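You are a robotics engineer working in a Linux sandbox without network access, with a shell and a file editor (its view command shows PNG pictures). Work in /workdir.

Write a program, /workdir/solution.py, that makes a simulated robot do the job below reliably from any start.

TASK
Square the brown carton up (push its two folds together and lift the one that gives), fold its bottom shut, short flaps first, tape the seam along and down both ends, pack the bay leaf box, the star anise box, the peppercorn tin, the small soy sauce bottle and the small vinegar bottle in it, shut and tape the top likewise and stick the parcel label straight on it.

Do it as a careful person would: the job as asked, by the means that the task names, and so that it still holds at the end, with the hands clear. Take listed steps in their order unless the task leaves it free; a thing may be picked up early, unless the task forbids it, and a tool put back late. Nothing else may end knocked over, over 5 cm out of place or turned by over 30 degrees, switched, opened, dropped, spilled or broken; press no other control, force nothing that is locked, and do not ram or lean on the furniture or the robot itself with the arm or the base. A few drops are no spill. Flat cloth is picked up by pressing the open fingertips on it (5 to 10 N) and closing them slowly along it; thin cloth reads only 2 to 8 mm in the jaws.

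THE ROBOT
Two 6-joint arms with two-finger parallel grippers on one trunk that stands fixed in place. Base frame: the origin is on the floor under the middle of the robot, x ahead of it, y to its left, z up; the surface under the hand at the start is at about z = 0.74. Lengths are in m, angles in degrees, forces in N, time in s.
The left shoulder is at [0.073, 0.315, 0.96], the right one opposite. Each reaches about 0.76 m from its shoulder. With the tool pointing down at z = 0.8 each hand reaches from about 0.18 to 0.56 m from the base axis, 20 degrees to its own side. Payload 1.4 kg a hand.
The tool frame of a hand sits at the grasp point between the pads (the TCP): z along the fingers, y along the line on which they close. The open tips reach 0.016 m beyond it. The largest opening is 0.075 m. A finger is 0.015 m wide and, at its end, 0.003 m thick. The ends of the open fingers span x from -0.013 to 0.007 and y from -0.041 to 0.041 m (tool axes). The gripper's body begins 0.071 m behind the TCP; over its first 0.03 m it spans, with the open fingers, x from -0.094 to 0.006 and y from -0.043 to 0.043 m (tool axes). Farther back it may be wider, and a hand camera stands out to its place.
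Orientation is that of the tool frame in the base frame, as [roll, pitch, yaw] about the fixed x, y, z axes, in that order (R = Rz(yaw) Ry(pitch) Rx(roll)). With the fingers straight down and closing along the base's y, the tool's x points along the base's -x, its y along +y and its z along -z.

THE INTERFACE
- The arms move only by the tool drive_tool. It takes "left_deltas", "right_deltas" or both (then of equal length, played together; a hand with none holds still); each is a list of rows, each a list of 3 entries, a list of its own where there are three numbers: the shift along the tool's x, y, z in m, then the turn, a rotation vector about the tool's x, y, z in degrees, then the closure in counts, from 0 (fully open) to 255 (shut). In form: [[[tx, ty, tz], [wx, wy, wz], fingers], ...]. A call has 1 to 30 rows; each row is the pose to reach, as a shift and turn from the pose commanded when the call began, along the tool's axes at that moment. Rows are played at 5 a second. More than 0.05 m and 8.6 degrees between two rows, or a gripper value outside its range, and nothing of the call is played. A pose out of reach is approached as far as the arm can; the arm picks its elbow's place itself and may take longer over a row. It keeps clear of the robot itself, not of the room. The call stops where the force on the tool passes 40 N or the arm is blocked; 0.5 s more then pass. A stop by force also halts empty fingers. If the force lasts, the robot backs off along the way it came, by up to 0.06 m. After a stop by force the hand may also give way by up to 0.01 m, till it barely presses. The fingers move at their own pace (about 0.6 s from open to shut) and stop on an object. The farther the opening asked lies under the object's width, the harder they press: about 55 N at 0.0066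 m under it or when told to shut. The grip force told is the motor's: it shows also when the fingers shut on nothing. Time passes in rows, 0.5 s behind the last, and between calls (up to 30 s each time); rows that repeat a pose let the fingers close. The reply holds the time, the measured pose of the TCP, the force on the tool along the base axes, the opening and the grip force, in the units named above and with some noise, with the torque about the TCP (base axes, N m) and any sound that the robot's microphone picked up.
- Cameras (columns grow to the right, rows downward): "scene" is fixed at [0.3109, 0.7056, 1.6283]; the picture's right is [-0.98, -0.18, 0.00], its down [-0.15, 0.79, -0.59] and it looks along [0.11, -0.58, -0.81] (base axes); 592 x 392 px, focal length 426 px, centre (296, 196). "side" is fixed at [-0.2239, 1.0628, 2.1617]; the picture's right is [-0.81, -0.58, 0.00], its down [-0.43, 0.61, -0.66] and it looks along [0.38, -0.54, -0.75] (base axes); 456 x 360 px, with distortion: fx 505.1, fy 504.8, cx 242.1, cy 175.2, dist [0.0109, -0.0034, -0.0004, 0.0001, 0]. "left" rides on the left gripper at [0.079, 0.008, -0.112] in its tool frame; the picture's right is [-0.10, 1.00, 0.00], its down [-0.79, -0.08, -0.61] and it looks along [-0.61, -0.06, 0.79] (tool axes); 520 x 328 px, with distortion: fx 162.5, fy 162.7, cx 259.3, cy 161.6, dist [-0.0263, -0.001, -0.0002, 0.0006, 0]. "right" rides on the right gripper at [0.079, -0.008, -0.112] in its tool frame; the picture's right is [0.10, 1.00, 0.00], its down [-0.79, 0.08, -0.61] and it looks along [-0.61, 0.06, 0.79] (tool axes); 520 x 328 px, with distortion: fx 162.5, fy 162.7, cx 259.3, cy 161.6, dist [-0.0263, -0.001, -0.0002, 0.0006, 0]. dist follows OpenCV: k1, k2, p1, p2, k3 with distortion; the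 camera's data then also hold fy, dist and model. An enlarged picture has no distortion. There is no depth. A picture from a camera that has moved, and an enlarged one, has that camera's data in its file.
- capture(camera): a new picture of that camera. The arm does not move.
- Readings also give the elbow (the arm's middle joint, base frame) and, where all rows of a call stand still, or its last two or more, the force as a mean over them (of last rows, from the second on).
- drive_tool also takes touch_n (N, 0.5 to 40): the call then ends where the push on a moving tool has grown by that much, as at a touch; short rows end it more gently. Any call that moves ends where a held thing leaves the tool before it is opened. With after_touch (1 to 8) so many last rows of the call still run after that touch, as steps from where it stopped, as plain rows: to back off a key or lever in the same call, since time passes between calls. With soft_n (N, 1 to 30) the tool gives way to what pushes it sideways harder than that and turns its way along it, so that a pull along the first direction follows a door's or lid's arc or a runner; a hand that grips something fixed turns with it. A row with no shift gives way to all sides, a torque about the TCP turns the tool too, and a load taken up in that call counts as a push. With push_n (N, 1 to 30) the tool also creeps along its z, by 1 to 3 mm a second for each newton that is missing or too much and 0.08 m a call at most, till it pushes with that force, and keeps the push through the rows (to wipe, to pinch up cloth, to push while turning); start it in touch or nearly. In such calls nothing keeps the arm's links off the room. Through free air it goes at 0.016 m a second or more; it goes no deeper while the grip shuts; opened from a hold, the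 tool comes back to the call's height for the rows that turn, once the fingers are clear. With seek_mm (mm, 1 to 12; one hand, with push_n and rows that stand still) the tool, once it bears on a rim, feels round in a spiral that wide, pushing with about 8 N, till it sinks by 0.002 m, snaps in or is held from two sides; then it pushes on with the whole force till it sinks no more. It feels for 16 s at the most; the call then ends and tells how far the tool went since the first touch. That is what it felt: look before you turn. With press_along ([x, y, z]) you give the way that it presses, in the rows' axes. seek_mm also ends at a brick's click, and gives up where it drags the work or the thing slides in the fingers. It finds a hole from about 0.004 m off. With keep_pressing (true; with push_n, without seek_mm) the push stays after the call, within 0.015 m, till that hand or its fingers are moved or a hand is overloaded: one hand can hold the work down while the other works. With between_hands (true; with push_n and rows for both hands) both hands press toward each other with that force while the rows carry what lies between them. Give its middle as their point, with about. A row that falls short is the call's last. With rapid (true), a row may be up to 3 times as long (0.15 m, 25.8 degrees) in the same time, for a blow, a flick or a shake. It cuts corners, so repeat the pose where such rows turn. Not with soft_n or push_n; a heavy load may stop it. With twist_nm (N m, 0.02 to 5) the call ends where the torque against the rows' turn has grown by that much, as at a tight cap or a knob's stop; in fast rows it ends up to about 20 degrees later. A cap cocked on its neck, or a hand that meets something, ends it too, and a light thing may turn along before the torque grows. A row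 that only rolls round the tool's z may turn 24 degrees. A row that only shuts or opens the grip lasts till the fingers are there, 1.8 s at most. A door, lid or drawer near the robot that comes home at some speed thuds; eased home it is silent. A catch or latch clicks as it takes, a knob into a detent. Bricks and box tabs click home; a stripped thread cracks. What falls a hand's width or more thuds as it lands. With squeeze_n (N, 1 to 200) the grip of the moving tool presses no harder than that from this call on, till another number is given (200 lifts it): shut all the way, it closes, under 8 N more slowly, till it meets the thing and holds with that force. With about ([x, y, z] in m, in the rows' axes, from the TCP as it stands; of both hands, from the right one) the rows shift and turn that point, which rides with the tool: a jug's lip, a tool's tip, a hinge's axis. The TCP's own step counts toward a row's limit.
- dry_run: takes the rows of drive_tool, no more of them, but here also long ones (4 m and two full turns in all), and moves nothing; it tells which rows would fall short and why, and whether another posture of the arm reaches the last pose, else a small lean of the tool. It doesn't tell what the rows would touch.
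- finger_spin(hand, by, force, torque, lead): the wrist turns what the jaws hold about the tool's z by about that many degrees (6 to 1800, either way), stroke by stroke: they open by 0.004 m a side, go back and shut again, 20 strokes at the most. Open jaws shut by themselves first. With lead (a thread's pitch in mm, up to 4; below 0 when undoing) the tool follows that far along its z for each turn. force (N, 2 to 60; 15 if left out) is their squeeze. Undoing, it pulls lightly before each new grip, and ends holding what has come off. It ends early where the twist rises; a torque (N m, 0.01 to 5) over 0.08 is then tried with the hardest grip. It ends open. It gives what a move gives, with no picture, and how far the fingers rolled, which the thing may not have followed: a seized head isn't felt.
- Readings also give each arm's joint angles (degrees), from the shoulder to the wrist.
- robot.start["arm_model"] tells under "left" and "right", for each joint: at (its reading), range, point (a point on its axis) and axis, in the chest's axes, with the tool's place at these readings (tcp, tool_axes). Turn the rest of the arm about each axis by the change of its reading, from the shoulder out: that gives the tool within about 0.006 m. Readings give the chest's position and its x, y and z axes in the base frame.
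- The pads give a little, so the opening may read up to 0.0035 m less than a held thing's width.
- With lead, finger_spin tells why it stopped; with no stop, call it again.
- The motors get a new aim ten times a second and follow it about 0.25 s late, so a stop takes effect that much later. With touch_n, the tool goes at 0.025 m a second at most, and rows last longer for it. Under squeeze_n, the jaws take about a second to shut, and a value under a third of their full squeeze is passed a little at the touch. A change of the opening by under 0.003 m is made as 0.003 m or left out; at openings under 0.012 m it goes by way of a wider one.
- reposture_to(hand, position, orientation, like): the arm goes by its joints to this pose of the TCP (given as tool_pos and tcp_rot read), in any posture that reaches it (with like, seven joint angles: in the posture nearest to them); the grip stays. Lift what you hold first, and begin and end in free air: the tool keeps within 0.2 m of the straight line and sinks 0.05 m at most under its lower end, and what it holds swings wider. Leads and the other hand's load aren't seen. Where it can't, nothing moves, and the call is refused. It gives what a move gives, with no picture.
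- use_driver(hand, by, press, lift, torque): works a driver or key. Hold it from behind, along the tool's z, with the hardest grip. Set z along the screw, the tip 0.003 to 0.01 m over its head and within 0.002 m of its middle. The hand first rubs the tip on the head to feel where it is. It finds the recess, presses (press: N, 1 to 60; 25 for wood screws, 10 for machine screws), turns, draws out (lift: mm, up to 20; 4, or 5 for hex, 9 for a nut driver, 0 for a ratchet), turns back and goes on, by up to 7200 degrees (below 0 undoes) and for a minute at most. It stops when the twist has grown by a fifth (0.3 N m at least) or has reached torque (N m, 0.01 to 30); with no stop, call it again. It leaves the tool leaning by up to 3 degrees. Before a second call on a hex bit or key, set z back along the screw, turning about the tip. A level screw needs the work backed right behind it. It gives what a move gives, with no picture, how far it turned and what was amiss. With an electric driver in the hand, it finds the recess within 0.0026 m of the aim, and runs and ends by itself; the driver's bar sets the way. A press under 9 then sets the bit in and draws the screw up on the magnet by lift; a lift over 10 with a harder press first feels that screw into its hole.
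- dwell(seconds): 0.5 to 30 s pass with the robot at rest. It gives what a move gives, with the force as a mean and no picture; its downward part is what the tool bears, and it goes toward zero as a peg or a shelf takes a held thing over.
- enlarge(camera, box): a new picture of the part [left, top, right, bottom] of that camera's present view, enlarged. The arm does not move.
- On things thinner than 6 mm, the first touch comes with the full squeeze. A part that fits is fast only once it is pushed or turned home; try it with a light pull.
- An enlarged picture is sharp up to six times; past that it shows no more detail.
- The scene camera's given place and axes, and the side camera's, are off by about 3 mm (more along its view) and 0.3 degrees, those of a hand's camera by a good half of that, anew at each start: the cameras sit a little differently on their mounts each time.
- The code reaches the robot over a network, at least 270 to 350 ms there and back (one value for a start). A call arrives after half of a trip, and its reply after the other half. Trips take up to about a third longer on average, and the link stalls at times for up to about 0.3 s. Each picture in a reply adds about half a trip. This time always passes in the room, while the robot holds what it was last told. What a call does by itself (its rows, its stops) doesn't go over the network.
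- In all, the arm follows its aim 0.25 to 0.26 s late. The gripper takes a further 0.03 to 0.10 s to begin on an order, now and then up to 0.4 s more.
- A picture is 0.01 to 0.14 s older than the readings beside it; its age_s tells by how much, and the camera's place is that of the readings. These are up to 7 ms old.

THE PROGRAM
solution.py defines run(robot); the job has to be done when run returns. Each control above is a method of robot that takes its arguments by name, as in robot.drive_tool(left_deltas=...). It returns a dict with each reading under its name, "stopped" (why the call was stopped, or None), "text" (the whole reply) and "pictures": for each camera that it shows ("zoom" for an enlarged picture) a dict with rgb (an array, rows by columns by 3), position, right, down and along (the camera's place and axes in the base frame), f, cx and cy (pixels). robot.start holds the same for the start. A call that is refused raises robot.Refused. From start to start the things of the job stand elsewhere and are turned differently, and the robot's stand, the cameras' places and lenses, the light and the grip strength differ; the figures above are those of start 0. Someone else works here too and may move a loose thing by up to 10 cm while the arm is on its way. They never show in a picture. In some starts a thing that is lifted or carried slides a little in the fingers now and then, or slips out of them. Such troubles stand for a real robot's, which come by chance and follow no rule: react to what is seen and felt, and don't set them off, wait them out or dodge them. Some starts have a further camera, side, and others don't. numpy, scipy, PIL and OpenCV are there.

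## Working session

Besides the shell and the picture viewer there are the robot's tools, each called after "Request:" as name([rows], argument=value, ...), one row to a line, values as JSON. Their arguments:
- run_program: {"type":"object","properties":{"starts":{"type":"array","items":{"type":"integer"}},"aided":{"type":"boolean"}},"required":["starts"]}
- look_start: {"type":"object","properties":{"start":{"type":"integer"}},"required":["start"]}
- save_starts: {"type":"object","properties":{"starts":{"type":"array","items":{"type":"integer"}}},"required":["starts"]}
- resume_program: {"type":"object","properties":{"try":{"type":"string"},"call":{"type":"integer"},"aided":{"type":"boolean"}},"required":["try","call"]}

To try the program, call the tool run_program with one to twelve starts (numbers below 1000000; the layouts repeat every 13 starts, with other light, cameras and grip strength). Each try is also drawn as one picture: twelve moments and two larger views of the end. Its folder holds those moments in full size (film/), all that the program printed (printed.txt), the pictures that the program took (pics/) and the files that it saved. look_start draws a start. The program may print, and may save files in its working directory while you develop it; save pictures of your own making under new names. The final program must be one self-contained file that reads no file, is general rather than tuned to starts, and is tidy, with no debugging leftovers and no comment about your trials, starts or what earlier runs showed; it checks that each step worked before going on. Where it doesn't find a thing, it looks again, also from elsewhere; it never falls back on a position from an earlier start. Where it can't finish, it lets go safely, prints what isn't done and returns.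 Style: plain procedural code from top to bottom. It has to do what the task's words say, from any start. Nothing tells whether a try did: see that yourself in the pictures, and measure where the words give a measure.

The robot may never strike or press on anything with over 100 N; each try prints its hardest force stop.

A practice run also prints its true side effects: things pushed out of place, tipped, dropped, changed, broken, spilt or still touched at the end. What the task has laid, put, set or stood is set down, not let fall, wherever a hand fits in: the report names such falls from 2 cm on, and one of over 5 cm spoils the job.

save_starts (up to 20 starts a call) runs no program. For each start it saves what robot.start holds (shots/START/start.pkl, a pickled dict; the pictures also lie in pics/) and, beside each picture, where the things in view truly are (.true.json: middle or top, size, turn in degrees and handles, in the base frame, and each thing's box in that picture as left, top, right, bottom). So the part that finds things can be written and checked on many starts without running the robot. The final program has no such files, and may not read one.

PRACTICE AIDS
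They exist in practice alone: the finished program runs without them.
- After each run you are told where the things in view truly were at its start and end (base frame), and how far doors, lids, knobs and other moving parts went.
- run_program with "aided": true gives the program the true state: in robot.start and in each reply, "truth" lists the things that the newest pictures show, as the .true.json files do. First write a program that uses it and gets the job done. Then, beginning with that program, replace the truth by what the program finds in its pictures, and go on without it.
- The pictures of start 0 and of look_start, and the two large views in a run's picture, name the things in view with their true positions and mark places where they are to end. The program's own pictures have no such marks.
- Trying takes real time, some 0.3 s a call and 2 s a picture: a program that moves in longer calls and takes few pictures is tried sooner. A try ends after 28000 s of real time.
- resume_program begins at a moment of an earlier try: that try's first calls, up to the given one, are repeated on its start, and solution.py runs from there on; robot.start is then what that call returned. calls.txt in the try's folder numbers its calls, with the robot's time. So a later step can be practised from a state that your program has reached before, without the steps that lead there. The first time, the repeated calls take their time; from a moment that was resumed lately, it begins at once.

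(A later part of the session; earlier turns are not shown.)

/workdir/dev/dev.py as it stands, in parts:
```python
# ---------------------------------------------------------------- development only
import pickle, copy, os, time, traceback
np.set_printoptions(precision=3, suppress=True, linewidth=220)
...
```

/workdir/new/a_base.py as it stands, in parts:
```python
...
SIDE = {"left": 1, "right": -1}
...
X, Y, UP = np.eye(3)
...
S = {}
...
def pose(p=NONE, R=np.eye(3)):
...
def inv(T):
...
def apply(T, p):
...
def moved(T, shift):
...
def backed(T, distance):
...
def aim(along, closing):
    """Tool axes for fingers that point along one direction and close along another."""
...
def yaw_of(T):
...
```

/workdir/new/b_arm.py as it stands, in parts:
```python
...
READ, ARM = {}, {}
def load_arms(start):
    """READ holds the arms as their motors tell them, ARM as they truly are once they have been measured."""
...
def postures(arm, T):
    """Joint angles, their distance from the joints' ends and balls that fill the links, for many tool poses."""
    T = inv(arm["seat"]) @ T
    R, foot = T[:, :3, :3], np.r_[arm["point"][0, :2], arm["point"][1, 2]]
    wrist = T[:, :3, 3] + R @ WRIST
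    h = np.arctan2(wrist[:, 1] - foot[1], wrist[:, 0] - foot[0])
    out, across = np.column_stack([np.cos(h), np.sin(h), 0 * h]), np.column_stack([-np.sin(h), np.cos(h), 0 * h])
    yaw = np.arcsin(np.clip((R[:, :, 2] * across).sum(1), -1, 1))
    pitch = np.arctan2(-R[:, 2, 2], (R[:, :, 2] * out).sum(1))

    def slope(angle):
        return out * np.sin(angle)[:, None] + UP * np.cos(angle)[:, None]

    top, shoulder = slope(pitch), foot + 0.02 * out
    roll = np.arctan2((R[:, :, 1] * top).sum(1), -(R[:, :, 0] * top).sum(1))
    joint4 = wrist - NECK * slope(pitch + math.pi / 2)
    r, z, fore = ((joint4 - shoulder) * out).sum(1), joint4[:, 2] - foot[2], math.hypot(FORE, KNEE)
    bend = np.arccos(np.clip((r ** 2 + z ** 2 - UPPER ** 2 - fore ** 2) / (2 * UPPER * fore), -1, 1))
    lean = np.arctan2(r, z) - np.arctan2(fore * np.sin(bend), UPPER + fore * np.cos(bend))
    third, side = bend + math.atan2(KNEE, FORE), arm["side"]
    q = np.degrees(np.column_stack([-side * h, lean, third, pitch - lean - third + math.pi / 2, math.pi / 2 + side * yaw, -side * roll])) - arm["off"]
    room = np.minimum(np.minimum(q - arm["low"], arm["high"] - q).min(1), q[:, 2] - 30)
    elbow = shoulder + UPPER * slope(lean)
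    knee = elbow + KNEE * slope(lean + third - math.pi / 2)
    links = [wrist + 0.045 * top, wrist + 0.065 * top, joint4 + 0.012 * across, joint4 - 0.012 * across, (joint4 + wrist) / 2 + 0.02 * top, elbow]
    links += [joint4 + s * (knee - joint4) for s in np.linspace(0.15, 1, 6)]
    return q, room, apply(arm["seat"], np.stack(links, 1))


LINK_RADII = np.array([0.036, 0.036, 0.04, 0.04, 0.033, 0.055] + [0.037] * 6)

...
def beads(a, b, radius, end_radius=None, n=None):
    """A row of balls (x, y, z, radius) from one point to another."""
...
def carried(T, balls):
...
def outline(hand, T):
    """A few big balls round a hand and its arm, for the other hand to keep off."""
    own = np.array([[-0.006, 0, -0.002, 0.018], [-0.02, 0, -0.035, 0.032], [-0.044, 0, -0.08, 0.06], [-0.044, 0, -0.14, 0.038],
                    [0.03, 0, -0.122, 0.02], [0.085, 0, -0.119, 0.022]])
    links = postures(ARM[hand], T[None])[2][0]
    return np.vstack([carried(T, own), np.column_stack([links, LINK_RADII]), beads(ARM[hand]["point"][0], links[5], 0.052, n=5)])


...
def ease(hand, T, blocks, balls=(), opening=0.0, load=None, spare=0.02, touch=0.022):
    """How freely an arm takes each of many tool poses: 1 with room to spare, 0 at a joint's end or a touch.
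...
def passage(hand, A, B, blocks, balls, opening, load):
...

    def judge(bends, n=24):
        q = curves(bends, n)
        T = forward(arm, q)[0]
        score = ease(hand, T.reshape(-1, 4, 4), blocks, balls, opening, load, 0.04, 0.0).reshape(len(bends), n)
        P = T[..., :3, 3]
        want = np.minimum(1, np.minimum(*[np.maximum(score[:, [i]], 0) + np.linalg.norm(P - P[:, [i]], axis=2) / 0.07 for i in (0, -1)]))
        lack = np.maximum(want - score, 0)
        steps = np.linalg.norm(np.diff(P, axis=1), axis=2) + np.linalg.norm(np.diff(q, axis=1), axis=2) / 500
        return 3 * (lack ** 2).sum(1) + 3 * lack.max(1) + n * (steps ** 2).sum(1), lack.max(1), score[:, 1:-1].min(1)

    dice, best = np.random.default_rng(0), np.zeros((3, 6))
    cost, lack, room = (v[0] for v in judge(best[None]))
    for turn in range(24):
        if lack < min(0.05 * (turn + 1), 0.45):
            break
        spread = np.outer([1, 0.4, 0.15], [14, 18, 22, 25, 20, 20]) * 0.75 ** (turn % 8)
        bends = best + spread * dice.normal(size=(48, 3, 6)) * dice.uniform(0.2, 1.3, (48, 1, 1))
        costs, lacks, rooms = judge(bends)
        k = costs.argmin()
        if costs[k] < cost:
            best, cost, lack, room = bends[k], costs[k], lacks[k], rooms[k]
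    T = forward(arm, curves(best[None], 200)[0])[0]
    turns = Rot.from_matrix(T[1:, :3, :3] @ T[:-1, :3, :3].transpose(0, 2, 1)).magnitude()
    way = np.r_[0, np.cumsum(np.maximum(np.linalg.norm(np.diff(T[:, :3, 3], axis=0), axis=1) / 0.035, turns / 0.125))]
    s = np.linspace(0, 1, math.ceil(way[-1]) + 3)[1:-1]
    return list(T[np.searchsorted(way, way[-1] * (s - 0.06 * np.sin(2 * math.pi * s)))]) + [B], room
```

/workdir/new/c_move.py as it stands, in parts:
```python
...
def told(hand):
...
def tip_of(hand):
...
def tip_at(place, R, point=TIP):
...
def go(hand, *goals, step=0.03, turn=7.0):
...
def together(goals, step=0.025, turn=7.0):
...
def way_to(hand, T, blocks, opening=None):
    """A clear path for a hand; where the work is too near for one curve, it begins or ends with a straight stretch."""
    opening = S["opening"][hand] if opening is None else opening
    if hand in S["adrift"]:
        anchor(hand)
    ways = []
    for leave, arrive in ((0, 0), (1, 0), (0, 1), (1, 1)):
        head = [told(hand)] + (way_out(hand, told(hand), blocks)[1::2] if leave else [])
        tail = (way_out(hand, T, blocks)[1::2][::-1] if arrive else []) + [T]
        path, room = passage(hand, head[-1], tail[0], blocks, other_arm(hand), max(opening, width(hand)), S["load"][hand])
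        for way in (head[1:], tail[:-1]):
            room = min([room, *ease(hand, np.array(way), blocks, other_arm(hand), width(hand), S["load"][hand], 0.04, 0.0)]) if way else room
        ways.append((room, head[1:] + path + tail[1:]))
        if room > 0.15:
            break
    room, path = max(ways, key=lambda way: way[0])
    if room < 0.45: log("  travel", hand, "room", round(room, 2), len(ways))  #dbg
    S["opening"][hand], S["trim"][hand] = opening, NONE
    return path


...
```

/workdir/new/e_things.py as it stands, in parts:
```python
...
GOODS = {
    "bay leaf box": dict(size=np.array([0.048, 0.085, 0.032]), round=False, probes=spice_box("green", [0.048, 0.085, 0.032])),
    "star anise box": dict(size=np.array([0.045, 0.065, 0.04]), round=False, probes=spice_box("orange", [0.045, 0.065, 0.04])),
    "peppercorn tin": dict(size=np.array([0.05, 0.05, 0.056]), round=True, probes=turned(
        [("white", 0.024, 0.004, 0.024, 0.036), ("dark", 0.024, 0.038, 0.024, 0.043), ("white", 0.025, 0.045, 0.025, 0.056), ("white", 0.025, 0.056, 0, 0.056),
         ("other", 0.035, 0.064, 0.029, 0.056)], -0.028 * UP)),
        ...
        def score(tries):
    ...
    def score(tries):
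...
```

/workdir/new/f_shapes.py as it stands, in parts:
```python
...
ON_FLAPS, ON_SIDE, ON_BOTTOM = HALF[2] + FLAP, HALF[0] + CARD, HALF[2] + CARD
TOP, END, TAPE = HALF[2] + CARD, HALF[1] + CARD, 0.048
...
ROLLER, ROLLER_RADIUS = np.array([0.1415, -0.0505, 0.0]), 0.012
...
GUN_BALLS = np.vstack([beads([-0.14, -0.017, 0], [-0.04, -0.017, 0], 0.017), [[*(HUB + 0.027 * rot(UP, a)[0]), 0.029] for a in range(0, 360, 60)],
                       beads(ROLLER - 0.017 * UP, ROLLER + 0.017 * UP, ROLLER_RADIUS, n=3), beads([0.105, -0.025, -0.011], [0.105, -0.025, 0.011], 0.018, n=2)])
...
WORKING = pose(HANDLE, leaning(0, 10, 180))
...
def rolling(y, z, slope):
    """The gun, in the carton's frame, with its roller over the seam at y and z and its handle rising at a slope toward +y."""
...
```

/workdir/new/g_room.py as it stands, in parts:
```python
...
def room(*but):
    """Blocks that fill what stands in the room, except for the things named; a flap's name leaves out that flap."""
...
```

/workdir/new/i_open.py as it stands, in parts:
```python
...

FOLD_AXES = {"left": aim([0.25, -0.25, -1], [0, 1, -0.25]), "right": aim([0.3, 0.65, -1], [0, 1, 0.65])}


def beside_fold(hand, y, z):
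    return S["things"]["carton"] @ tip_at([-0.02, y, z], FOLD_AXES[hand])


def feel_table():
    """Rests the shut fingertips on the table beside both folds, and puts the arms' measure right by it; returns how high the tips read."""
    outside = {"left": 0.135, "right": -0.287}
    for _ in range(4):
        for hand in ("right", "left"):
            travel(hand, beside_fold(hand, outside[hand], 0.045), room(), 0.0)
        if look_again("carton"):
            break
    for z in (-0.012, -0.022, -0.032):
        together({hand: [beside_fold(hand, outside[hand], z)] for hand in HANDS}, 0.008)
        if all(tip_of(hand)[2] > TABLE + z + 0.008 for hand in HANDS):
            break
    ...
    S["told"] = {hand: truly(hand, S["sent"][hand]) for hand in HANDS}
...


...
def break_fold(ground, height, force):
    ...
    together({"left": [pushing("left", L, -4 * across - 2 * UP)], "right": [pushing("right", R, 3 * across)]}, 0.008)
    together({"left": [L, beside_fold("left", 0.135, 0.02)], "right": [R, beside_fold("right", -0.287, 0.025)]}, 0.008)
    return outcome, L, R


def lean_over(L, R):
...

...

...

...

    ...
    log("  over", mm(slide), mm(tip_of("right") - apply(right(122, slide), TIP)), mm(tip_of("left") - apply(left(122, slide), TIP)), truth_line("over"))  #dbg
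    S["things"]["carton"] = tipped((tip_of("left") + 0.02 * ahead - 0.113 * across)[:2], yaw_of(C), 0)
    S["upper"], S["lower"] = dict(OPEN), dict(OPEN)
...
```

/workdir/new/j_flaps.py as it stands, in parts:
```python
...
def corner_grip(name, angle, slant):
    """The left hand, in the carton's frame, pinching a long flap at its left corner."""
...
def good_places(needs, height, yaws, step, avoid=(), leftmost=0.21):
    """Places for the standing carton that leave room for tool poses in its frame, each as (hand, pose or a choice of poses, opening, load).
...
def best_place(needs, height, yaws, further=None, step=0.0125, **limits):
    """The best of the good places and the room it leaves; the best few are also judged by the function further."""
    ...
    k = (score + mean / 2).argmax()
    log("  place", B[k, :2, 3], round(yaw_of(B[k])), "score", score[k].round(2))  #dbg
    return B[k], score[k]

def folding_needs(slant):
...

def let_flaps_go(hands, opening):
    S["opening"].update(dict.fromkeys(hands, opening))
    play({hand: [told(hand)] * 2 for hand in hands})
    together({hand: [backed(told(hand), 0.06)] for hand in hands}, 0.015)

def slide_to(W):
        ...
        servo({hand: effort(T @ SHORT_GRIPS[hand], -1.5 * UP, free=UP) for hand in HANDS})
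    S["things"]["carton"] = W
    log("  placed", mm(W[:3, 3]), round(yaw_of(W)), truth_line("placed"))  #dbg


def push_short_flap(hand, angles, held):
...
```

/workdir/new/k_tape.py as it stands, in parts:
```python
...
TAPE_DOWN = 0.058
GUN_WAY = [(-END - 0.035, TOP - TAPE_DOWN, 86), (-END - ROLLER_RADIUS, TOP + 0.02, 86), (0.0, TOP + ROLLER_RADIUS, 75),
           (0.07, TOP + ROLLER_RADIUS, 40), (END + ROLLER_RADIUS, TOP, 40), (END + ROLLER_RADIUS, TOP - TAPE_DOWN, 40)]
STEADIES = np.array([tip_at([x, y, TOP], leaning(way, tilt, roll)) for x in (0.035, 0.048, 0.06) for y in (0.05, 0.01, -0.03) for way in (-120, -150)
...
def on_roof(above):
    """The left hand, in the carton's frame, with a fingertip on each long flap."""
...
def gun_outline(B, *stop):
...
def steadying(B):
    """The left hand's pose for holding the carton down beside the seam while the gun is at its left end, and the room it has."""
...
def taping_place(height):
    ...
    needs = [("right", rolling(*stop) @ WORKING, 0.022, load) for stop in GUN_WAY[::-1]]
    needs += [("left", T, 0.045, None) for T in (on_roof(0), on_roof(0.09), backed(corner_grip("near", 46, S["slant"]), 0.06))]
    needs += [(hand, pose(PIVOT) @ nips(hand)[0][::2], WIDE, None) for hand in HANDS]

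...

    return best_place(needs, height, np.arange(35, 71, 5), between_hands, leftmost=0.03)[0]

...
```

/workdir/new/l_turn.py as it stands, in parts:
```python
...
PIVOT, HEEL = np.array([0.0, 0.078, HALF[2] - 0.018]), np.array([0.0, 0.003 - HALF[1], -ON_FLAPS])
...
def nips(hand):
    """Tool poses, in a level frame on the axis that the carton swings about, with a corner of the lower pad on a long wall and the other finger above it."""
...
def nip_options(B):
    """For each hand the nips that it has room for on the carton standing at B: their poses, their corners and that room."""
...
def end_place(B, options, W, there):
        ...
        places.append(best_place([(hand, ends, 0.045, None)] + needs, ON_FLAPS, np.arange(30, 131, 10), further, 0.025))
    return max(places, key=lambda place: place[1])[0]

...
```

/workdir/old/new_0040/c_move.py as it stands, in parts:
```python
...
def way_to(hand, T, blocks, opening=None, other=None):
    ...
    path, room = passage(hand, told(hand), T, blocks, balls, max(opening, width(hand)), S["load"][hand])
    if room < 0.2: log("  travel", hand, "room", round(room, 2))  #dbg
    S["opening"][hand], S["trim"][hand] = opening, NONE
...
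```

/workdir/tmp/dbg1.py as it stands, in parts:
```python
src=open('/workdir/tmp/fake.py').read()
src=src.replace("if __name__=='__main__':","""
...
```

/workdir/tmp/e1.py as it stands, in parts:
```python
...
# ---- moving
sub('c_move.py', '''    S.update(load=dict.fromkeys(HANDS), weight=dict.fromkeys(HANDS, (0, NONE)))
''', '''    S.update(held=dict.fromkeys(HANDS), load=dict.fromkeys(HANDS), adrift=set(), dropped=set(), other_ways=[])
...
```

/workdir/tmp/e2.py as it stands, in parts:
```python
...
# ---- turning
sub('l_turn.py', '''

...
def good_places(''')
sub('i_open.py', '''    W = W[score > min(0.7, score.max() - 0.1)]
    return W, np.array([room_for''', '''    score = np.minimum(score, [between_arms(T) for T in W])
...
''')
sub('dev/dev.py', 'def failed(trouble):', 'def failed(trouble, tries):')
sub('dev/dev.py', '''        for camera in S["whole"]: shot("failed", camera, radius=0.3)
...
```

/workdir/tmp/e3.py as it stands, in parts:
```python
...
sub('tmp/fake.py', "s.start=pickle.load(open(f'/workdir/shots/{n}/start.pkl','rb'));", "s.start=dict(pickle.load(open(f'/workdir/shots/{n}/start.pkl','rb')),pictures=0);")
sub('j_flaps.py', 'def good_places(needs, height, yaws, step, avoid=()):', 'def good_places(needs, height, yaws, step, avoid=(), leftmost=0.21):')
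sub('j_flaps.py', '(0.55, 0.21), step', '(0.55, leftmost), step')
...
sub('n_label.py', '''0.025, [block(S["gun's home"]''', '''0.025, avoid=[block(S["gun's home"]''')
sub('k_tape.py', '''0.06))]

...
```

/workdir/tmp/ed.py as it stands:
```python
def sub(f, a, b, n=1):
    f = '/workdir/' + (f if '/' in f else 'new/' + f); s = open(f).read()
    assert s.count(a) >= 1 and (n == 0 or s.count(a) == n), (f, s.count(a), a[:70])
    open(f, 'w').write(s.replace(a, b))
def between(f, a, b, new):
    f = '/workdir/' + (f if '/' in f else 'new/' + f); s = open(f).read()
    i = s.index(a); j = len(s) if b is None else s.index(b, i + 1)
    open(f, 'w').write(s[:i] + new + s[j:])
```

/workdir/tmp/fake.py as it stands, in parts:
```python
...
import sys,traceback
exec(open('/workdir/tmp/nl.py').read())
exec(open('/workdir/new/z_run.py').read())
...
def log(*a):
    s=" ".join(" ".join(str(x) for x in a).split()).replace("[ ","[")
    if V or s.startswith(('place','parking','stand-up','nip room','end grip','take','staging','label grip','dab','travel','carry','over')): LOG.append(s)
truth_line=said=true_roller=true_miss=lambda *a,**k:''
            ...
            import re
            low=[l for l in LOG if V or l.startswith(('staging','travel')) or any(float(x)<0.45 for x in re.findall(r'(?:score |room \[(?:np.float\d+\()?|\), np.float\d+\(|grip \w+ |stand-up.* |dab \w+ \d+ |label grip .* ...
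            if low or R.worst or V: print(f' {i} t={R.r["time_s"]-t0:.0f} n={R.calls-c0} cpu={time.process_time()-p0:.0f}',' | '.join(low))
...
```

```bash
cd /workdir; python3 - <<'E'
import sys; sys.path.insert(0,'/workdir/tmp')
from ed import *
sub('b_arm.py','def judge(bends, n=24):','def judge(bends, n):')
sub('b_arm.py','return 3 * (lack ** 2).sum(1) + 3','return 72 * (lack ** 2).mean(1) + 3')
sub('b_arm.py','judge(best[None]))','judge(best[None], 96))')
sub('b_arm.py','''        costs, lacks, rooms = judge(bends)
''','''        bends = bends[np.argsort(judge(bends, 24)[0])[:4]]
        costs, lacks, rooms = judge(bends, 96)
''')
sub('c_move.py','if room < 0.45: log("  travel"','if room < 0.2: log("  travel"')
sub('c_move.py','if room > 0.15:','if room > 0.25:')
sub('l_turn.py','''    return max(places, key=lambda place: place[1])[0]''','''    log("  end place", round(max(place[1] for place in places), 2))  #dbg
    return max(places, key=lambda place: place[1])[0]''')
sub('j_flaps.py','''"score", score[k].round(2))  #dbg
    return B[k], score[k]''','''"score", score[k].round(2)) if sys._getframe(1).f_code.co_name != "end_place" else None  #dbg
    return B[k], score[k]''')
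sub('dev/dev.py','import pickle, copy, os, time, traceback','import pickle, copy, os, sys, time, traceback')
sub('tmp/fake.py',"'carry','over'))","'carry','over','end place'))")
sub('tmp/fake.py',"(?:score |room","(?:score |end place |room")
E
(python3 tmp/fake.py 0 1 2 3 4 5 6 > tmp/f0.txt 2>&1 & python3 tmp/fake.py 7 8 9 10 11 12 > tmp/f1.txt 2>&1 & sleep 575); cat tmp/f0.txt tmp/f1.txt | cut -c1-190 | sed 's/np.float64//g'
```

```text
== layout 0 
 7 t=282 n=154 cpu=14 staging [332 400] | staging [332 400] | staging [357 -100]
== layout 1 
 7 t=243 n=138 cpu=9 staging [330 450] | staging [330 425]
== layout 2 
 7 t=251 n=137 cpu=12 staging [378 450] | staging [378 425]
== layout 3 
 5 t=151 n=79 cpu=10 
     ! roll_to -0.42 right 0/1 q=[ 85. 15. 104. -18. 143. -42.] room=35 ball21:-3@[-76 24 -62] ball11:8@[-76 -24 -62] ball22:11@[-76 -24 -62]
 7 t=252 n=138 cpu=11 staging [288 450] | staging [313 400]
 8 t=162 n=72 cpu=9 place [0.503 -0.097] 10 score 0.4
 9 t=152 n=79 cpu=28 travel left room 0.04 4 | travel right room -0.51 4
     ! roll_to -3.21 right 0/1 q=[ 83. 49. 68. -16. 146. -41.] room=32 ball21:-59@[-80 -31 -86] ball20:-51@[ -44  0 -115] ball11:12@[-80 -31 -86]
     ! lay_strip -1.75 right 7/9 q=[ 83. 44. 59. -0. 143. -30.] room=29 ball2:-30@[-19 14  3] ball3:4@[-57 21 -40] ball4:5@[-76 24 -62]
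     ! lay_gun/travel -0.84 right 0/30 q=[ 84. 39. 63.  1. 145. -29.] room=33 ball2:-12@[-9 13 14] ball3:14@[-38 18 -19] ball14:17@link1
 10 t=41 n=23 cpu=8 place [0.44 0.04] 90 score -0.12 | nip room [(-0.07), (0.89)]
     ! carry/travel 0.14 left 16/17 q=[ 4. 71. 32. 84. 40. -9.] room=2 block14:38@[ 3 40 14] block15:42@[ 3 40 14] block9:45@[ 3 40 14]
 11 t=32 n=15 cpu=2 
     ! lay_label 0.11 right 13/14 q=[ 69. 65. 45. 87. 153. 20.] room=1 block7:35@[ 85  0 -119] ball2:65@link2 ball0:73@link1
 12 t=81 n=46 cpu=8 travel right room 0.14 4
     ! rest/travel 0.26 right 0/26 q=[ 68. 63. 48. 84. 150. 20.] room=4 block19:36@[ 85  0 -119] block17:37@[ 3 8 14] block14:37@[ 3 8 14]
== layout 4 
 7 t=236 n=136 cpu=10 staging [282 425] | staging [307 375]
 9 t=149 n=79 cpu=10 
     ! roll_to 0.25 right 0/2 q=[ 82. 21. 133. -53. 144. -42.] room=34 block5:5@[ 85  0 -119] ball20:57@[-80 31 -86] block6:60@link2
== layout 5 
== layout 7 
 9 t=154 n=80 cpu=26 travel left room 0.01 4 | travel right room -0.53 4
     ! roll_to -3.23 right 0/1 q=[ 83. 49. 68. -16. 146. -41.] room=32 ball21:-60@[-80 -31 -86] ball20:-50@[ -44  0 -115] ball11:12@[-80 -31 -86]
     ! lay_strip -1.81 right 7/9 q=[ 83. 45. 58.  0. 144. -30.] room=28 ball2:-31@[-19 14  3] ball4:4@[-76 24 -62] ball3:4@[-57 21 -40]
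     ! lay_gun/travel -0.9 right 0/30 q=[ 84. 40. 62.  1. 145. -29.] room=32 ball2:-13@[-9 13 14] ball3:13@[-38 18 -19] ball14:16@link1
 10 t=38 n=21 cpu=6 place [0.465 0.015] 80 score -0.12 | nip room [(-0.08), (0.97)]
     ! carry/travel 0.11 left 16/17 q=[ 4. 71. 32. 84. 40. -9.] room=2 block14:38@[ 3 40 14] block15:42@[ 3 40 14] block9:45@[ 3 40 14]
== layout 8 
 6 t=106 n=58 cpu=10 
     ! stand_from_end 0.13 right 6/25 q=[ 61. 17. 111. 19. 126. 42.] room=52 block13:3@[ 85  0 -119] block14:148@link9 ball2:165@link1
 7 t=254 n=140 cpu=10 staging [301 400] | staging [301 400]
 8 t=164 n=73 cpu=10 place [0.49 -0.11] 10 score 0.33
 9 t=146 n=78 cpu=24 travel left room 0.18 4 | travel right room -0.32 4
     ! roll_to -3.07 right 0/1 q=[ 84. 47. 72. -17. 146. -41.] room=32 ball21:-56@[-80 -31 -86] ball20:-47@[ -44  0 -115] ball19:15@[ -44  0 -143]
     ! lay_strip -1.63 right 8/9 q=[ 84. 44. 56.  4. 145. -29.] room=26 ball2:-28@[-9 13 14] ball3:3@[-38 18 -19] ball14:5@link1
     ! lay_gun/travel -0.64 right 0/30 q=[ 85. 39. 63.  1. 146. -29.] room=32 ball2:-8@[-9 13 14] ball14:17@link1 ball3:20@[-38 18 -19]
 10 t=49 n=29 cpu=3 place [0.44 0.09] 110 score 0.21 | nip room [(0.28), (0.66)]
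 11 t=29 n=15 cpu=1 
     ! lay_label -0.02 right 13/14 q=[ 70. 72. 30. 86. 153. 12.] room=-0 block7:41@[ 85  0 -119] ball0:44@link1 ball1:50@link1
 12 t=79 n=46 cpu=8 travel right room 0.12 4
== layout 9 
 7 t=244 n=136 cpu=10 staging [378 425] | staging [378 400]
     ! take_good/travel 0.21 left 15/16 q=[ 1. 18. 119.  6. 75. -19.] room=56 block15:4@[ -5 -50 -62] block9:11@[ -5 -50 -62] block14:39@[ 0 -43 -11]
 10 t=37 n=20 cpu=14 place [0.515 -0.11 ] 80 score -0.1 | nip room [(-0.05), (0.92)]
     ! carry/travel -0.79 left 21/22 q=[18. 83. 19. 47. 24. 19.] room=-11 block14:37@[ 3 40 14] block15:42@[ 3 40 14] block9:44@[ 3 40 14]
     ! carry 0.1 left 0/2 q=[19. 77. 31. 39. 24. 20.] room=1 block0:88@[-76 50 -62] block8:136@link5 ball0:159@[ 3 -40 14]
== layout 10 
 2 t=154 n=14 cpu=3 
     ! feel_table -1.03 left 0/1 q=[ 12. 37. 125.  1. 80. 15.] room=50 block10:-21@[ -8 31 -86] block9:1@[-44 31 -86] block12:59@[ -8 31 -86]
     ! break_fold -0.86 left 0/8 q=[ 13. 36. 125.  2. 80. 16.] room=50 block10:-17@[ -8 31 -86] block9:7@[-44 31 -86] block12:62@[ -8 31 -86]
     ! lean_over 0.19 left 2/27 q=[ 15. 30. 123.  9. 80. 18.] room=52 block10:4@[ -4 11 -49] block9:40@[-57 10 -40] block12:78@[ -8 31 -86]
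 10 t=41 n=21 cpu=17 place [0.44 -0.085] 80 score 0.0 | nip room [(0.06), (0.9)] | travel left room 0.19 4
     ! carry/travel -0.72 left 23/24 q=[19. 81. 20. 55. 22. 11.] room=-10 block0:28@link1 block14:38@[ 3 40 14] block15:42@[ 3 40 14]
     ! carry 0.22 left 0/2 q=[20. 76. 33. 46. 22. 12.] room=3 block0:33@link1 block8:136@link5 ball2:155@[ 3 -40 14]
== layout 11 
 9 t=148 n=78 cpu=8 
     ! roll_to -0.52 right 0/1 q=[ 79. 21. 114. -35. 142. -42.] room=36 ball21:-5@[-76 24 -62] ball11:8@[-76 -24 -62] ball22:11@[-76 -24 -62]
== layout 12 
```

```bash
cd /workdir; python3 - <<'E'
import sys; sys.path.insert(0,'/workdir/tmp')
from ed import *
sub('b_arm.py','''for s in np.linspace(0.15, 1, 6)]
''','''for s in np.linspace(0.15, 1, 6)] + [elbow + s * (shoulder - elbow) for s in (0.22, 0.44)]
''')
sub('b_arm.py','+ [0.037] * 6)','+ [0.037] * 6 + [0.048] * 2)')
sub('b_arm.py','beads(ARM[hand]["point"][0], links[5], 0.052, n=5)','beads(ARM[hand]["point"][0], (links[-1] + ARM[hand]["point"][0]) / 2, 0.052, n=2)')
E
cat > tmp/t5.py <<'E'
exec(open('/workdir/tmp/fake.py').read().split("if __name__")[0])
def load_state(n,i):
    st,R=pickle.load(open(f'/workdir/tmp/fk/{n}_{i}.pkl','rb')); S.clear(); S.update(st,robot=R); load_arms(R.start)
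if __name__=='__main__':
  for n in map(int,sys.argv[2:]):
    load_state(n,8); h={'top':ON_BOTTOM,'bottom':ON_FLAPS}[sys.argv[1]]; S['slant']=80
    load = carried(inv(WORKING), GUN_BALLS); blocks=room('carton')
    print('== layout',n,'edge',round(S['edges'][0],2),'board',S['things']['board'][:2,3])
    for yaw in range(35,91,5):
        needs = [("right", rolling(*stop) @ WORKING, 0.022, load) for stop in GUN_WAY[::-1]]+[("left", T, 0.045, None) for T in (on_roof(0), on_roof(0.09), backed(corner_grip("near", 46, 80), 0.06))]
        B,sc,mean=good_places(needs,h,[yaw],0.02)
        out=[]
        for k in np.argsort(-sc)[:12]:
            b=B[k]; first = ease("left", b @ on_roof(0)[None], (), np.vstack([gun_outline(b, *stop) for stop in GUN_WAY[:3]]), 0.045)[0]
            out.append((min(sc[k],first,steadying(b)[1]),k,first,steadying(b)[1]))
        m,k,first,st=max(out); b=B[k]
        print(yaw,b[:2,3],'min %.2f'%m,'needs',np.array([ease(hd,(b@T)[None],blocks,(),o,l)[0] for hd,T,o,l in needs]).round(1),'first %.1f steady %.1f'%(first,st),'nip',[round(float(v[2].max()),1) for v in nip_options(b).values()])
E
sleep 100; (python3 tmp/t5.py top 7 9 > tmp/f0.txt & python3 tmp/t5.py top 8 0 > tmp/f1.txt; wait); cat tmp/f0.txt tmp/f1.txt | sed 's/  */ /g'
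```

```text
== layout 7 edge 0.22 board [0.624 0.003]
35 [ 0.44 -0.14] min 0.49 needs [0.9 1. 1. 1. 1. 1. 1. 1. 0.5] first 1.0 steady 0.8 nip [0.8, 0.9]
40 [ 0.44 -0.14] min 0.38 needs [0.8 1. 0.9 1. 1. 1. 1. 1. 0.4] first 1.0 steady 0.8 nip [0.9, 1.0]
45 [0.44 0.14] min -0.50 needs [0.4 0.9 1. 1. 1. 1. 0.9 1. 0.2] first 0.9 steady -0.5 nip [0.3, 1.0]
50 [ 0.44 -0.1 ] min -0.38 needs [ 0.3 0.9 0.9 1. 1. 1. 1. 1. -0.4] first 1.0 steady 0.8 nip [1.0, 1.0]
55 [0.48 0.18] min -0.52 needs [0.9 1. 1. 1. 0.9 0.4 0.9 1. 0.3] first 0.9 steady -0.5 nip [0.6, 1.0]
60 [0.46 0.2 ] min -0.52 needs [ 0.3 1. 1. 1. 0.8 0.9 0.8 1. -0.3] first 0.8 steady -0.5 nip [0.7, 1.0]
65 [ 0.44 -0. ] min -0.83 needs [ 0.3 0.9 0.9 1. 1. 0.3 1. 1. -0.8] first 1.0 steady 0.9 nip [1.0, 1.0]
70 [0.44 0.02] min -0.83 needs [ 0.3 0.9 0.9 1. 0.9 0.2 1. 1. -0.8] first 1.0 steady 0.9 nip [1.0, 1.0]
75 [0.44 0.04] min -0.74 needs [ 0.3 0.9 0.9 1. 0.9 0.2 1. 1. -0.7] first 1.0 steady 0.9 nip [1.0, 1.0]
80 [0.44 0.06] min -0.56 needs [ 0.3 0.8 0.9 1. 0.8 0.3 1. 1. -0.6] first 1.0 steady 0.9 nip [1.0, 1.0]
85 [0.44 0.08] min -1.62 needs [ 0.3 0.8 0.9 1. 0.4 0.5 0.9 1. -1.6] first 0.9 steady 0.9 nip [1.0, 1.0]
90 [0.42 0.08] min -2.35 needs [ 0.2 0.8 0.8 1. 0.3 0.7 -0.1 1. -2.4] first -0.1 steady 0.9 nip [1.0, 1.0]
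== layout 9 edge 0.32 board [ 0.686 -0.175]
35 [ 0.52 -0.16] min -0.14 needs [0.9 1. 1. 1. 1. 1. 1. 1. 0.8] first 1.0 steady -0.1 nip [-1.2, 1.0]
40 [ 0.52 -0.14] min 0.71 needs [0.9 1. 1. 1. 1. 1. 1. 1. 0.7] first 1.0 steady 0.7 nip [-0.6, 1.0]
45 [ 0.5 -0.16] min 0.70 needs [0.8 0.9 0.9 1. 0.9 0.9 1. 1. 0.7] first 1.0 steady 0.8 nip [0.8, 1.0]
50 [ 0.5 -0.16] min 0.69 needs [0.7 0.8 0.8 1. 0.9 0.9 1. 1. 0.7] first 1.0 steady 0.8 nip [0.9, 1.0]
55 [ 0.5 -0.14] min 0.68 needs [0.7 0.8 0.8 1. 0.9 0.9 1. 1. 0.7] first 1.0 steady 0.7 nip [1.0, 1.0]
60 [ 0.52 -0.08] min 0.52 needs [0.8 0.9 0.9 1. 0.9 0.5 1. 1. 0.5] first 1.0 steady 0.8 nip [1.0, 1.0]
65 [ 0.5 -0.12] min -0.01 needs [ 0.4 0.7 0.7 1. 0.8 0.8 1. 1. -0. ] first 1.0 steady 0.8 nip [1.0, 1.0]
70 [ 0.5 -0.1] min -0.16 needs [ 0.3 0.7 0.7 0.9 0.8 0.7 1. 1. -0.2] first 1.0 steady 0.9 nip [1.0, 1.0]
75 [ 0.48 -0.06] min -0.16 needs [ 0.3 0.7 0.7 0.9 0.8 0.8 1. 1. -0.2] first 1.0 steady 0.9 nip [1.0, 1.0]
80 [0.48 0.02] min -0.16 needs [ 0.4 0.8 0.8 1. 0.3 0.7 1. 1. -0.2] first 1.0 steady 0.9 nip [1.0, 1.0]
85 [0.46 0.02] min -0.62 needs [ 0.3 0.7 0.8 0.9 0.2 0.7 1. 1. -0.6] first 1.0 steady 0.9 nip [1.0, 1.0]
90 [0.42 0.08] min -2.35 needs [ 0.2 0.8 0.8 1. 0.3 0.7 -0.1 1. -2.4] first -0.1 steady 0.9 nip [1.0, 1.0]
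== layout 8 edge 0.22 board [0.604 0.098]
35 [ 0.46 -0.08] min 0.37 needs [1. 1. 1. 1. 1. 0.6 1. 1. 0.5] first 1.0 steady 0.5 nip [0.7, 1.0]
40 [ 0.46 -0.1 ] min 0.15 needs [0.9 1. 1. 1. 1. 0.2 1. 1. 0.3] first 1.0 steady 0.8 nip [0.9, 1.0]
45 [ 0.46 -0.1 ] min 0.19 needs [0.9 1. 0.9 1. 1. 0.5 1. 1. 0.2] first 1.0 steady 0.7 nip [0.9, 1.0]
50 [ 0.46 -0.12] min -0.03 needs [ 0.5 0.9 0.8 1. 1. 0.2 1. 1. -0. ] first 1.0 steady 0.7 nip [1.0, 1.0]
55 [ 0.46 -0.12] min -0.26 needs [ 0.3 0.8 0.8 1. 0.9 0.9 1. 1. -0.3] first 1.0 steady 0.8 nip [1.0, 1.0]
60 [ 0.46 -0.14] min -0.27 needs [ 0.3 0.7 0.7 1. 0.8 0.6 1. 1. -0.3] first 1.0 steady 0.8 nip [1.0, 1.0]
65 [ 0.44 -0.06] min -1.56 needs [ 0.3 0.8 0.8 1. 0.9 0.5 1. 1. -1.6] first 1.0 steady 0.9 nip [1.0, 1.0]
70 [ 0.44 -0.08] min -1.74 needs [ 0.3 0.7 0.7 1. 0.8 0.4 1. 1. -1.7] first 1.0 steady 0.9 nip [1.0, 1.0]
75 [0.44 0.16] min -12.22 needs [ 0.3 1. 1. 1. 0.7 -0.5 0.8 0.9 -12.2] first 0.8 steady 0.7 nip [1.0, 1.0]
80 [0.44 0.12] min -2.45 needs [ 0.3 1. 1. 1. 0.7 -0.8 0.8 1. -2.4] first 0.8 steady 0.9 nip [1.0, 1.0]
85 [0.42 0.12] min -1.33 needs [ 0.2 0.9 0.9 1. 0.7 0.1 -0.1 1. -1.3] first -0.1 steady 0.9 nip [1.0, 1.0]
90 [0.42 0.08] min -2.35 needs [ 0.2 0.8 0.8 1. 0.3 -0. -0.1 1. -2.4] first -0.1 steady 0.9 nip [1.0, 1.0]
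== layout 0 edge 0.27 board [ 0.676 -0.049]
35 [ 0.5 -0.16] min 0.50 needs [0.9 1. 1. 1. 1. 1. 1. 1. 0.7] first 1.0 steady 0.5 nip [-1.2, 1.0]
40 [ 0.5 -0.16] min 0.71 needs [0.8 1. 0.9 1. 1. 1. 1. 1. 0.7] first 1.0 steady 0.8 nip [0.7, 1.0]
45 [ 0.5 -0.14] min 0.68 needs [0.8 0.9 0.9 1. 1. 1. 1. 1. 0.7] first 1.0 steady 0.8 nip [0.8, 1.0]
50 [ 0.5 -0.14] min 0.67 needs [0.8 0.8 0.8 1. 0.9 0.9 1. 1. 0.7] first 1.0 steady 0.8 nip [1.0, 1.0]
55 [ 0.5 -0.14] min 0.68 needs [0.7 0.8 0.8 1. 0.9 0.8 1. 1. 0.7] first 1.0 steady 0.7 nip [1.0, 1.0]
60 [ 0.5 -0.14] min 0.32 needs [0.6 0.7 0.7 1. 0.8 0.3 1. 1. 0.3] first 1.0 steady 0.8 nip [1.0, 1.0]
65 [ 0.5 -0.08] min -0.11 needs [ 0.7 0.8 0.8 1. 0.9 0.2 1. 1. -0.1] first 1.0 steady 0.9 nip [1.0, 1.0]
70 [ 0.48 -0.1 ] min -0.20 needs [ 0.2 0.7 0.7 0.9 0.8 0.7 1. 1. -0.2] first 1.0 steady 0.9 nip [1.0, 1.0]
75 [ 0.48 -0.06] min -0.16 needs [ 0.3 0.7 0.7 0.9 0.8 0.6 1. 1. -0.2] first 1.0 steady 0.9 nip [1.0, 1.0]
80 [0.48 0.02] min -0.16 needs [ 0.4 0.8 0.8 1. 0.3 0.7 1. 1. -0.2] first 1.0 steady 0.9 nip [1.0, 1.0]
85 [0.46 0.02] min -0.62 needs [ 0.3 0.7 0.8 0.9 0.2 0.7 1. 1. -0.6] first 1.0 steady 0.9 nip [1.0, 1.0]
90 [0.42 0.08] min -2.35 needs [ 0.2 0.8 0.8 1. 0.3 0.7 -0.1 1. -2.4] first -0.1 steady 0.9 nip [1.0, 1.0]
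```

```bash
cd /workdir; cat > tmp/t6.py <<'E'
exec(open('/workdir/tmp/t5.py').read().split("if __name__=='__main__':\n  for n in map")[0])
for n in range(13):
    load_state(n,2); C=S['things']['carton']; bl=room('carton')[1:]; out=[]
    for fw,ln,x in ((0.25,0.25,-0.02),(0.25,0.25,-0.035),(0.25,0.25,0.02),(0.25,0.05,-0.02),(0.7,0.25,-0.02),(0.7,0.05,-0.02),(0.0,0.05,-0.02),(0.25,-0.15,-0.02)):
        T=C@tip_at([x,0.13,0.0],aim([fw,-ln,-1],[0,1,-ln])); out.append(ease('left',T[None],bl,spare=0.03,touch=0)[0])
    print(n,np.round(out,1),[ (k[:7],mm(apply(inv(C),S['things'][k][:3,3])[:2])) for k in GOODS if apply(inv(C),S['things'][k][:3,3])[1]<0.25])
for n in (3,8):
    load_state(n,8); blocks=room('carton')
    for slant in (80,70,60):
        needs=folding_needs(slant); B,sc=best_place(needs,ON_BOTTOM,np.arange(-10,46,5))
        print(n,slant,B[:2,3],round(yaw_of(B)),np.array([ease(hd,(B@T)[None],blocks,(),o,l)[0] for hd,T,o,l in needs]).round(1))
E
python3 tmp/t6.py | sed 's/array//g; s/  */ /g'
```

```text
0 [1. 1. 1. 1. 0.9 0.9 1. 1. ] []
1 [1. 1. 1. 1. 1. 1. 0.9 1. ] []
2 [1. 1. 0.9 1. 1. 1. 1. 1. ] [('star an', ([ 46, 227]))]
3 [1. 1. 1. 1. 0.9 0.8 1. 1. ] []
4 [1. 1. 1. 1. 0.8 0.8 1. 1. ] [('bay lea', ([241, 204]))]
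5 [1. 1. 1. 1. 0.9 1. 1. 1. ] [('pepperc', ([ 19, 246]))]
6 [1. 1. 1. 1. 0.9 1. 1. 1. ] []
7 [1. 1. 0.5 1. 0.8 0.9 1. 1. ] [('small s', ([113, 224]))]
8 [1. 1. 1. 1. 0.9 0.8 1. 1. ] []
9 [1. 1. 1. 1. 1. 1. 1. 1.] [('bay lea', ([129, 206]))]
10 [-0.3 -0.3 0.8 0.1 -0.4 0. 0.4 0.5] [('star an', ([ 24, 219])), ('pepperc', ([-60, 183]))]
11 [1. 1. 1. 1. 1. 1. 1. 1.] []
12 [1. 1. 0.9 1. 1. 1. 0.8 1. ] []
3 80 [ 0.503 -0.097] 5 [0.9 0.9 0.9 0.8 1. 1. 0.8 1. 0.6 0.8 0.9 0.7 0.9 0.7 0.7 0.8]
3 70 [ 0.503 -0.097] 10 [0.9 0.9 1. 0.9 1. 1. 0.7 0.9 0.4 0.9 1. 0.5 1. 0.8 0.7 0.9]
3 60 [ 0.503 -0.097] 15 [0.9 0.8 1. 0.9 1. 1. 0.6 0.9 0.4 1. 1. 0.4 1. 0.8 0.8 1. ]
8 80 [ 0.49 -0.097] 5 [1. 0.9 0.9 0.9 1. 1. 0.8 1. 0.4 0.8 0.9 0.7 0.9 0.7 0.8 0.8]
8 70 [ 0.49 -0.11] 10 [0.9 0.8 1. 0.9 1. 1. 0.8 1. 0.3 0.9 1. 0.6 1. 0.8 0.7 1. ]
8 60 [ 0.49 -0.11] 15 [0.9 0.8 1. 0.9 1. 1. 0.7 0.9 0.4 1. 1. 0.5 1. 0.8 0.8 1. ]
```

```bash
cd /workdir; cat > tmp/e4.py <<'E'
from ed import *
sub('j_flaps.py','''def let_flaps_go(hands, opening):''','''def let_flaps_go(hands, opening, back=0.06):''')
sub('j_flaps.py','''together({hand: [backed(told(hand), 0.06)] for hand in hands}, 0.015)''','''together({hand: [backed(told(hand), back)] for hand in hands}, 0.015)''')
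sub('j_flaps.py','''    S["things"]["carton"] = W
    let_flaps_go(["left"], 0.025)
''','''    S["things"]["carton"] = W
    let_flaps_go(["left"], 0.025, 0.038)
    go("left", moved(told("left"), 0.045 * UP), step=0.015)
''')
sub('k_tape.py','''S["slant"]), 0.06))]''','''S["slant"]), 0.038))]''')
sub('k_tape.py','''pose(PIVOT) @ nips(hand)[0][::2]''','''pose(PIVOT + 0.035 * SIDE[hand] * X) @ nips(hand)[0][::2]''')
sub('k_tape.py','''(END + ROLLER_RADIUS, TOP - TAPE_DOWN, 40)]''','''(END + ROLLER_RADIUS, TOP - TAPE_DOWN, 64), (END + ROLLER_RADIUS, TOP - TAPE_DOWN, 40)]''')
sub('k_tape.py','leftmost=0.03','leftmost=0.0')
sub('i_open.py','''def beside_fold(hand, y, z):
    return S["things"]["carton"] @ tip_at([-0.02, y, z], FOLD_AXES[hand])
''','''def beside_fold(hand, y, z):
    return S["things"]["carton"] @ tip_at([S["on fold"], y, z], FOLD_AXES[hand])


def room_at_folds(x):
    S["on fold"] = x
    return min(0.7, *[ease(hand, beside_fold(hand, y, 0.0)[None], room("carton")[1:], spare=0.03, touch=0)[0] for hand, y in OUTSIDE.items()])
''')
sub('i_open.py','''    outside = {"left": 0.135, "right": -0.287}
    for _ in range(4):
''','''    for _ in range(4):
        S["on fold"] = max((-0.02, 0.0, 0.02, 0.035, -0.035), key=room_at_folds)
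''')
sub('i_open.py','outside[hand]','OUTSIDE[hand]',0)
sub('i_open.py','''[0, 1, 0.65])}
''','''[0, 1, 0.65])}
OUTSIDE = {"left": 0.132, "right": -0.287}
''')
sub('i_open.py','beside_fold("left", 0.135, 0.02)], "right": [R, beside_fold("right", -0.287, 0.025)]','beside_fold("left", OUTSIDE["left"], 0.02)], "right": [R, beside_fold("right", OUTSIDE["right"], 0.025)]')
sub('i_open.py','tip_of("left") + 0.02 * ahead','tip_of("left") - S["on fold"] * ahead')
E
cd tmp; python3 e4.py; cd ..; (python3 tmp/fake.py 0 1 2 3 4 5 6 > tmp/f0.txt 2>&1 & python3 tmp/fake.py 7 8 9 10 11 12 > tmp/f1.txt 2>&1 & sleep 575)
```

```text
(no output)
```

```bash
cd /workdir; sleep 130; cat tmp/f0.txt tmp/f1.txt | cut -c1-190 | sed 's/np.float64//g' | grep -v "^ 7 t.*staging" | tr '\n' '~' | sed 's/ ~==/ ==/g' | tr '~' '\n'
```

```text
== layout 0 == layout 1 == layout 2 == layout 3 
 5 t=147 n=79 cpu=7 
     ! roll_to -0.29 right 0/1 q=[ 85. 15. 104. -18. 143. -42.] room=35 ball18:-1@[-76 24 -62] ball11:8@[-76 -24 -62] ball19:20@[-76 24 -62]
 8 t=162 n=73 cpu=9 place [0.503 -0.097] 10 score 0.4
 9 t=148 n=79 cpu=7 
     ! roll_to -1.17 right 0/1 q=[ 82. 27. 104. -31. 144. -42.] room=34 ball19:-18@[-80 31 -86] ball18:-6@[-80 -10 -86] ball11:13@[-80 -31 -86]
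 11 t=32 n=15 cpu=2 
     ! lay_label 0.11 right 13/14 q=[ 69. 65. 45. 87. 153. 20.] room=1 block7:35@[ 85  0 -119] ball2:65@link2 ball0:73@link1
 12 t=81 n=46 cpu=7 travel right room 0.14 4
     ! rest/travel 0.26 right 0/26 q=[ 68. 63. 48. 84. 150. 20.] room=4 block19:36@[ 85  0 -119] block17:37@[ 3 8 14] block14:37@[ 3 8 14]
== layout 4 
 9 t=149 n=79 cpu=6 
     ! roll_to 0.25 right 0/2 q=[ 82. 21. 133. -53. 144. -42.] room=34 block5:5@[ 85  0 -119] block6:60@link2 ball19:64@[-80 31 -86]
== layout 5 == layout 6 == layout 7 
 9 t=151 n=79 cpu=7 
     ! roll_to -0.42 right 1/2 q=[ 84. 22. 133. -54. 146. -41.] room=32 block5:-8@[ 85  0 -119] block6:49@link2 ball19:70@[-80 10 -86]
     ! lay_strip 0.08 right 0/9 q=[ 82. 11. 133. -42. 143. -30.] room=35 block5:2@[ 85  0 -119] block6:56@link2 ball21:151@[-80 31 -86]
== layout 8 
 5 t=141 n=78 cpu=5 
     ! roll_to 0.29 right 0/1 q=[ 87. 12. 107. -18. 144. -41.] room=34 ball18:11@[-76 24 -62] ball11:19@[-76 -24 -62] ball19:28@[-76 24 -62]
 6 t=106 n=58 cpu=9 
     ! stand_from_end 0.13 right 6/25 q=[ 61. 17. 111. 19. 126. 42.] room=52 block13:3@[ 85  0 -119] block14:148@link9 ball2:165@link1
 8 t=164 n=74 cpu=13 place [0.49 -0.11] 10 score 0.33
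 9 t=141 n=78 cpu=6 
     ! roll_to -0.8 right 0/1 q=[ 82. 25. 108. -32. 144. -42.] room=34 ball19:-11@[-80 31 -86] ball18:-0@[-76 -24 -62] ball11:13@[-76 -24 -62]
 10 t=56 n=35 cpu=18 place [0.44 0.14] 140 score 0.41 | travel right room -0.86 4
     ! carry -0.78 right 2/3 q=[ 21. 82. 19. 82. 30. -13.] room=-11 block0:33@link1 block8:36@link13 block3:122@[ 85  0 -119]
     ! rest/travel -0.67 right 0/26 q=[ 21. 79. 21. 80. 32. -14.] room=-9 block18:32@[ 3 40 14] block9:36@[ 3 40 14] block17:36@[ 3 40 14]
 12 t=75 n=45 cpu=2 dab right 5 0.21
== layout 9 
     ! take_good/travel 0.21 left 15/16 q=[ 1. 18. 119.  6. 75. -19.] room=56 block15:4@[ -5 -50 -62] block9:11@[ -5 -50 -62] block14:39@[ 0 -43 -11]
== layout 10 
 2 t=150 n=13 cpu=1 
     ! feel_table -0.4 left 0/1 q=[ 11. 42. 114.  7. 79. 14.] room=61 block9:-8@[ -8 31 -86] block10:-6@[ 85  0 -119] block12:71@[ -8 31 -86]
     ! break_fold -0.06 left 0/8 q=[ 12. 41. 114.  9. 79. 15.] room=61 block10:-1@[ 85  0 -119] block9:-1@[ -8 31 -86] block12:73@[ -8 31 -86]
== layout 11 
 9 t=146 n=78 cpu=6 
     ! roll_to -0.43 right 0/1 q=[ 80. 23. 111. -33. 142. -42.] room=36 ball19:-4@[-80 31 -86] ball18:1@[-80 10 -86] ball11:6@[-76 -24 -62]
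== layout 12 
```

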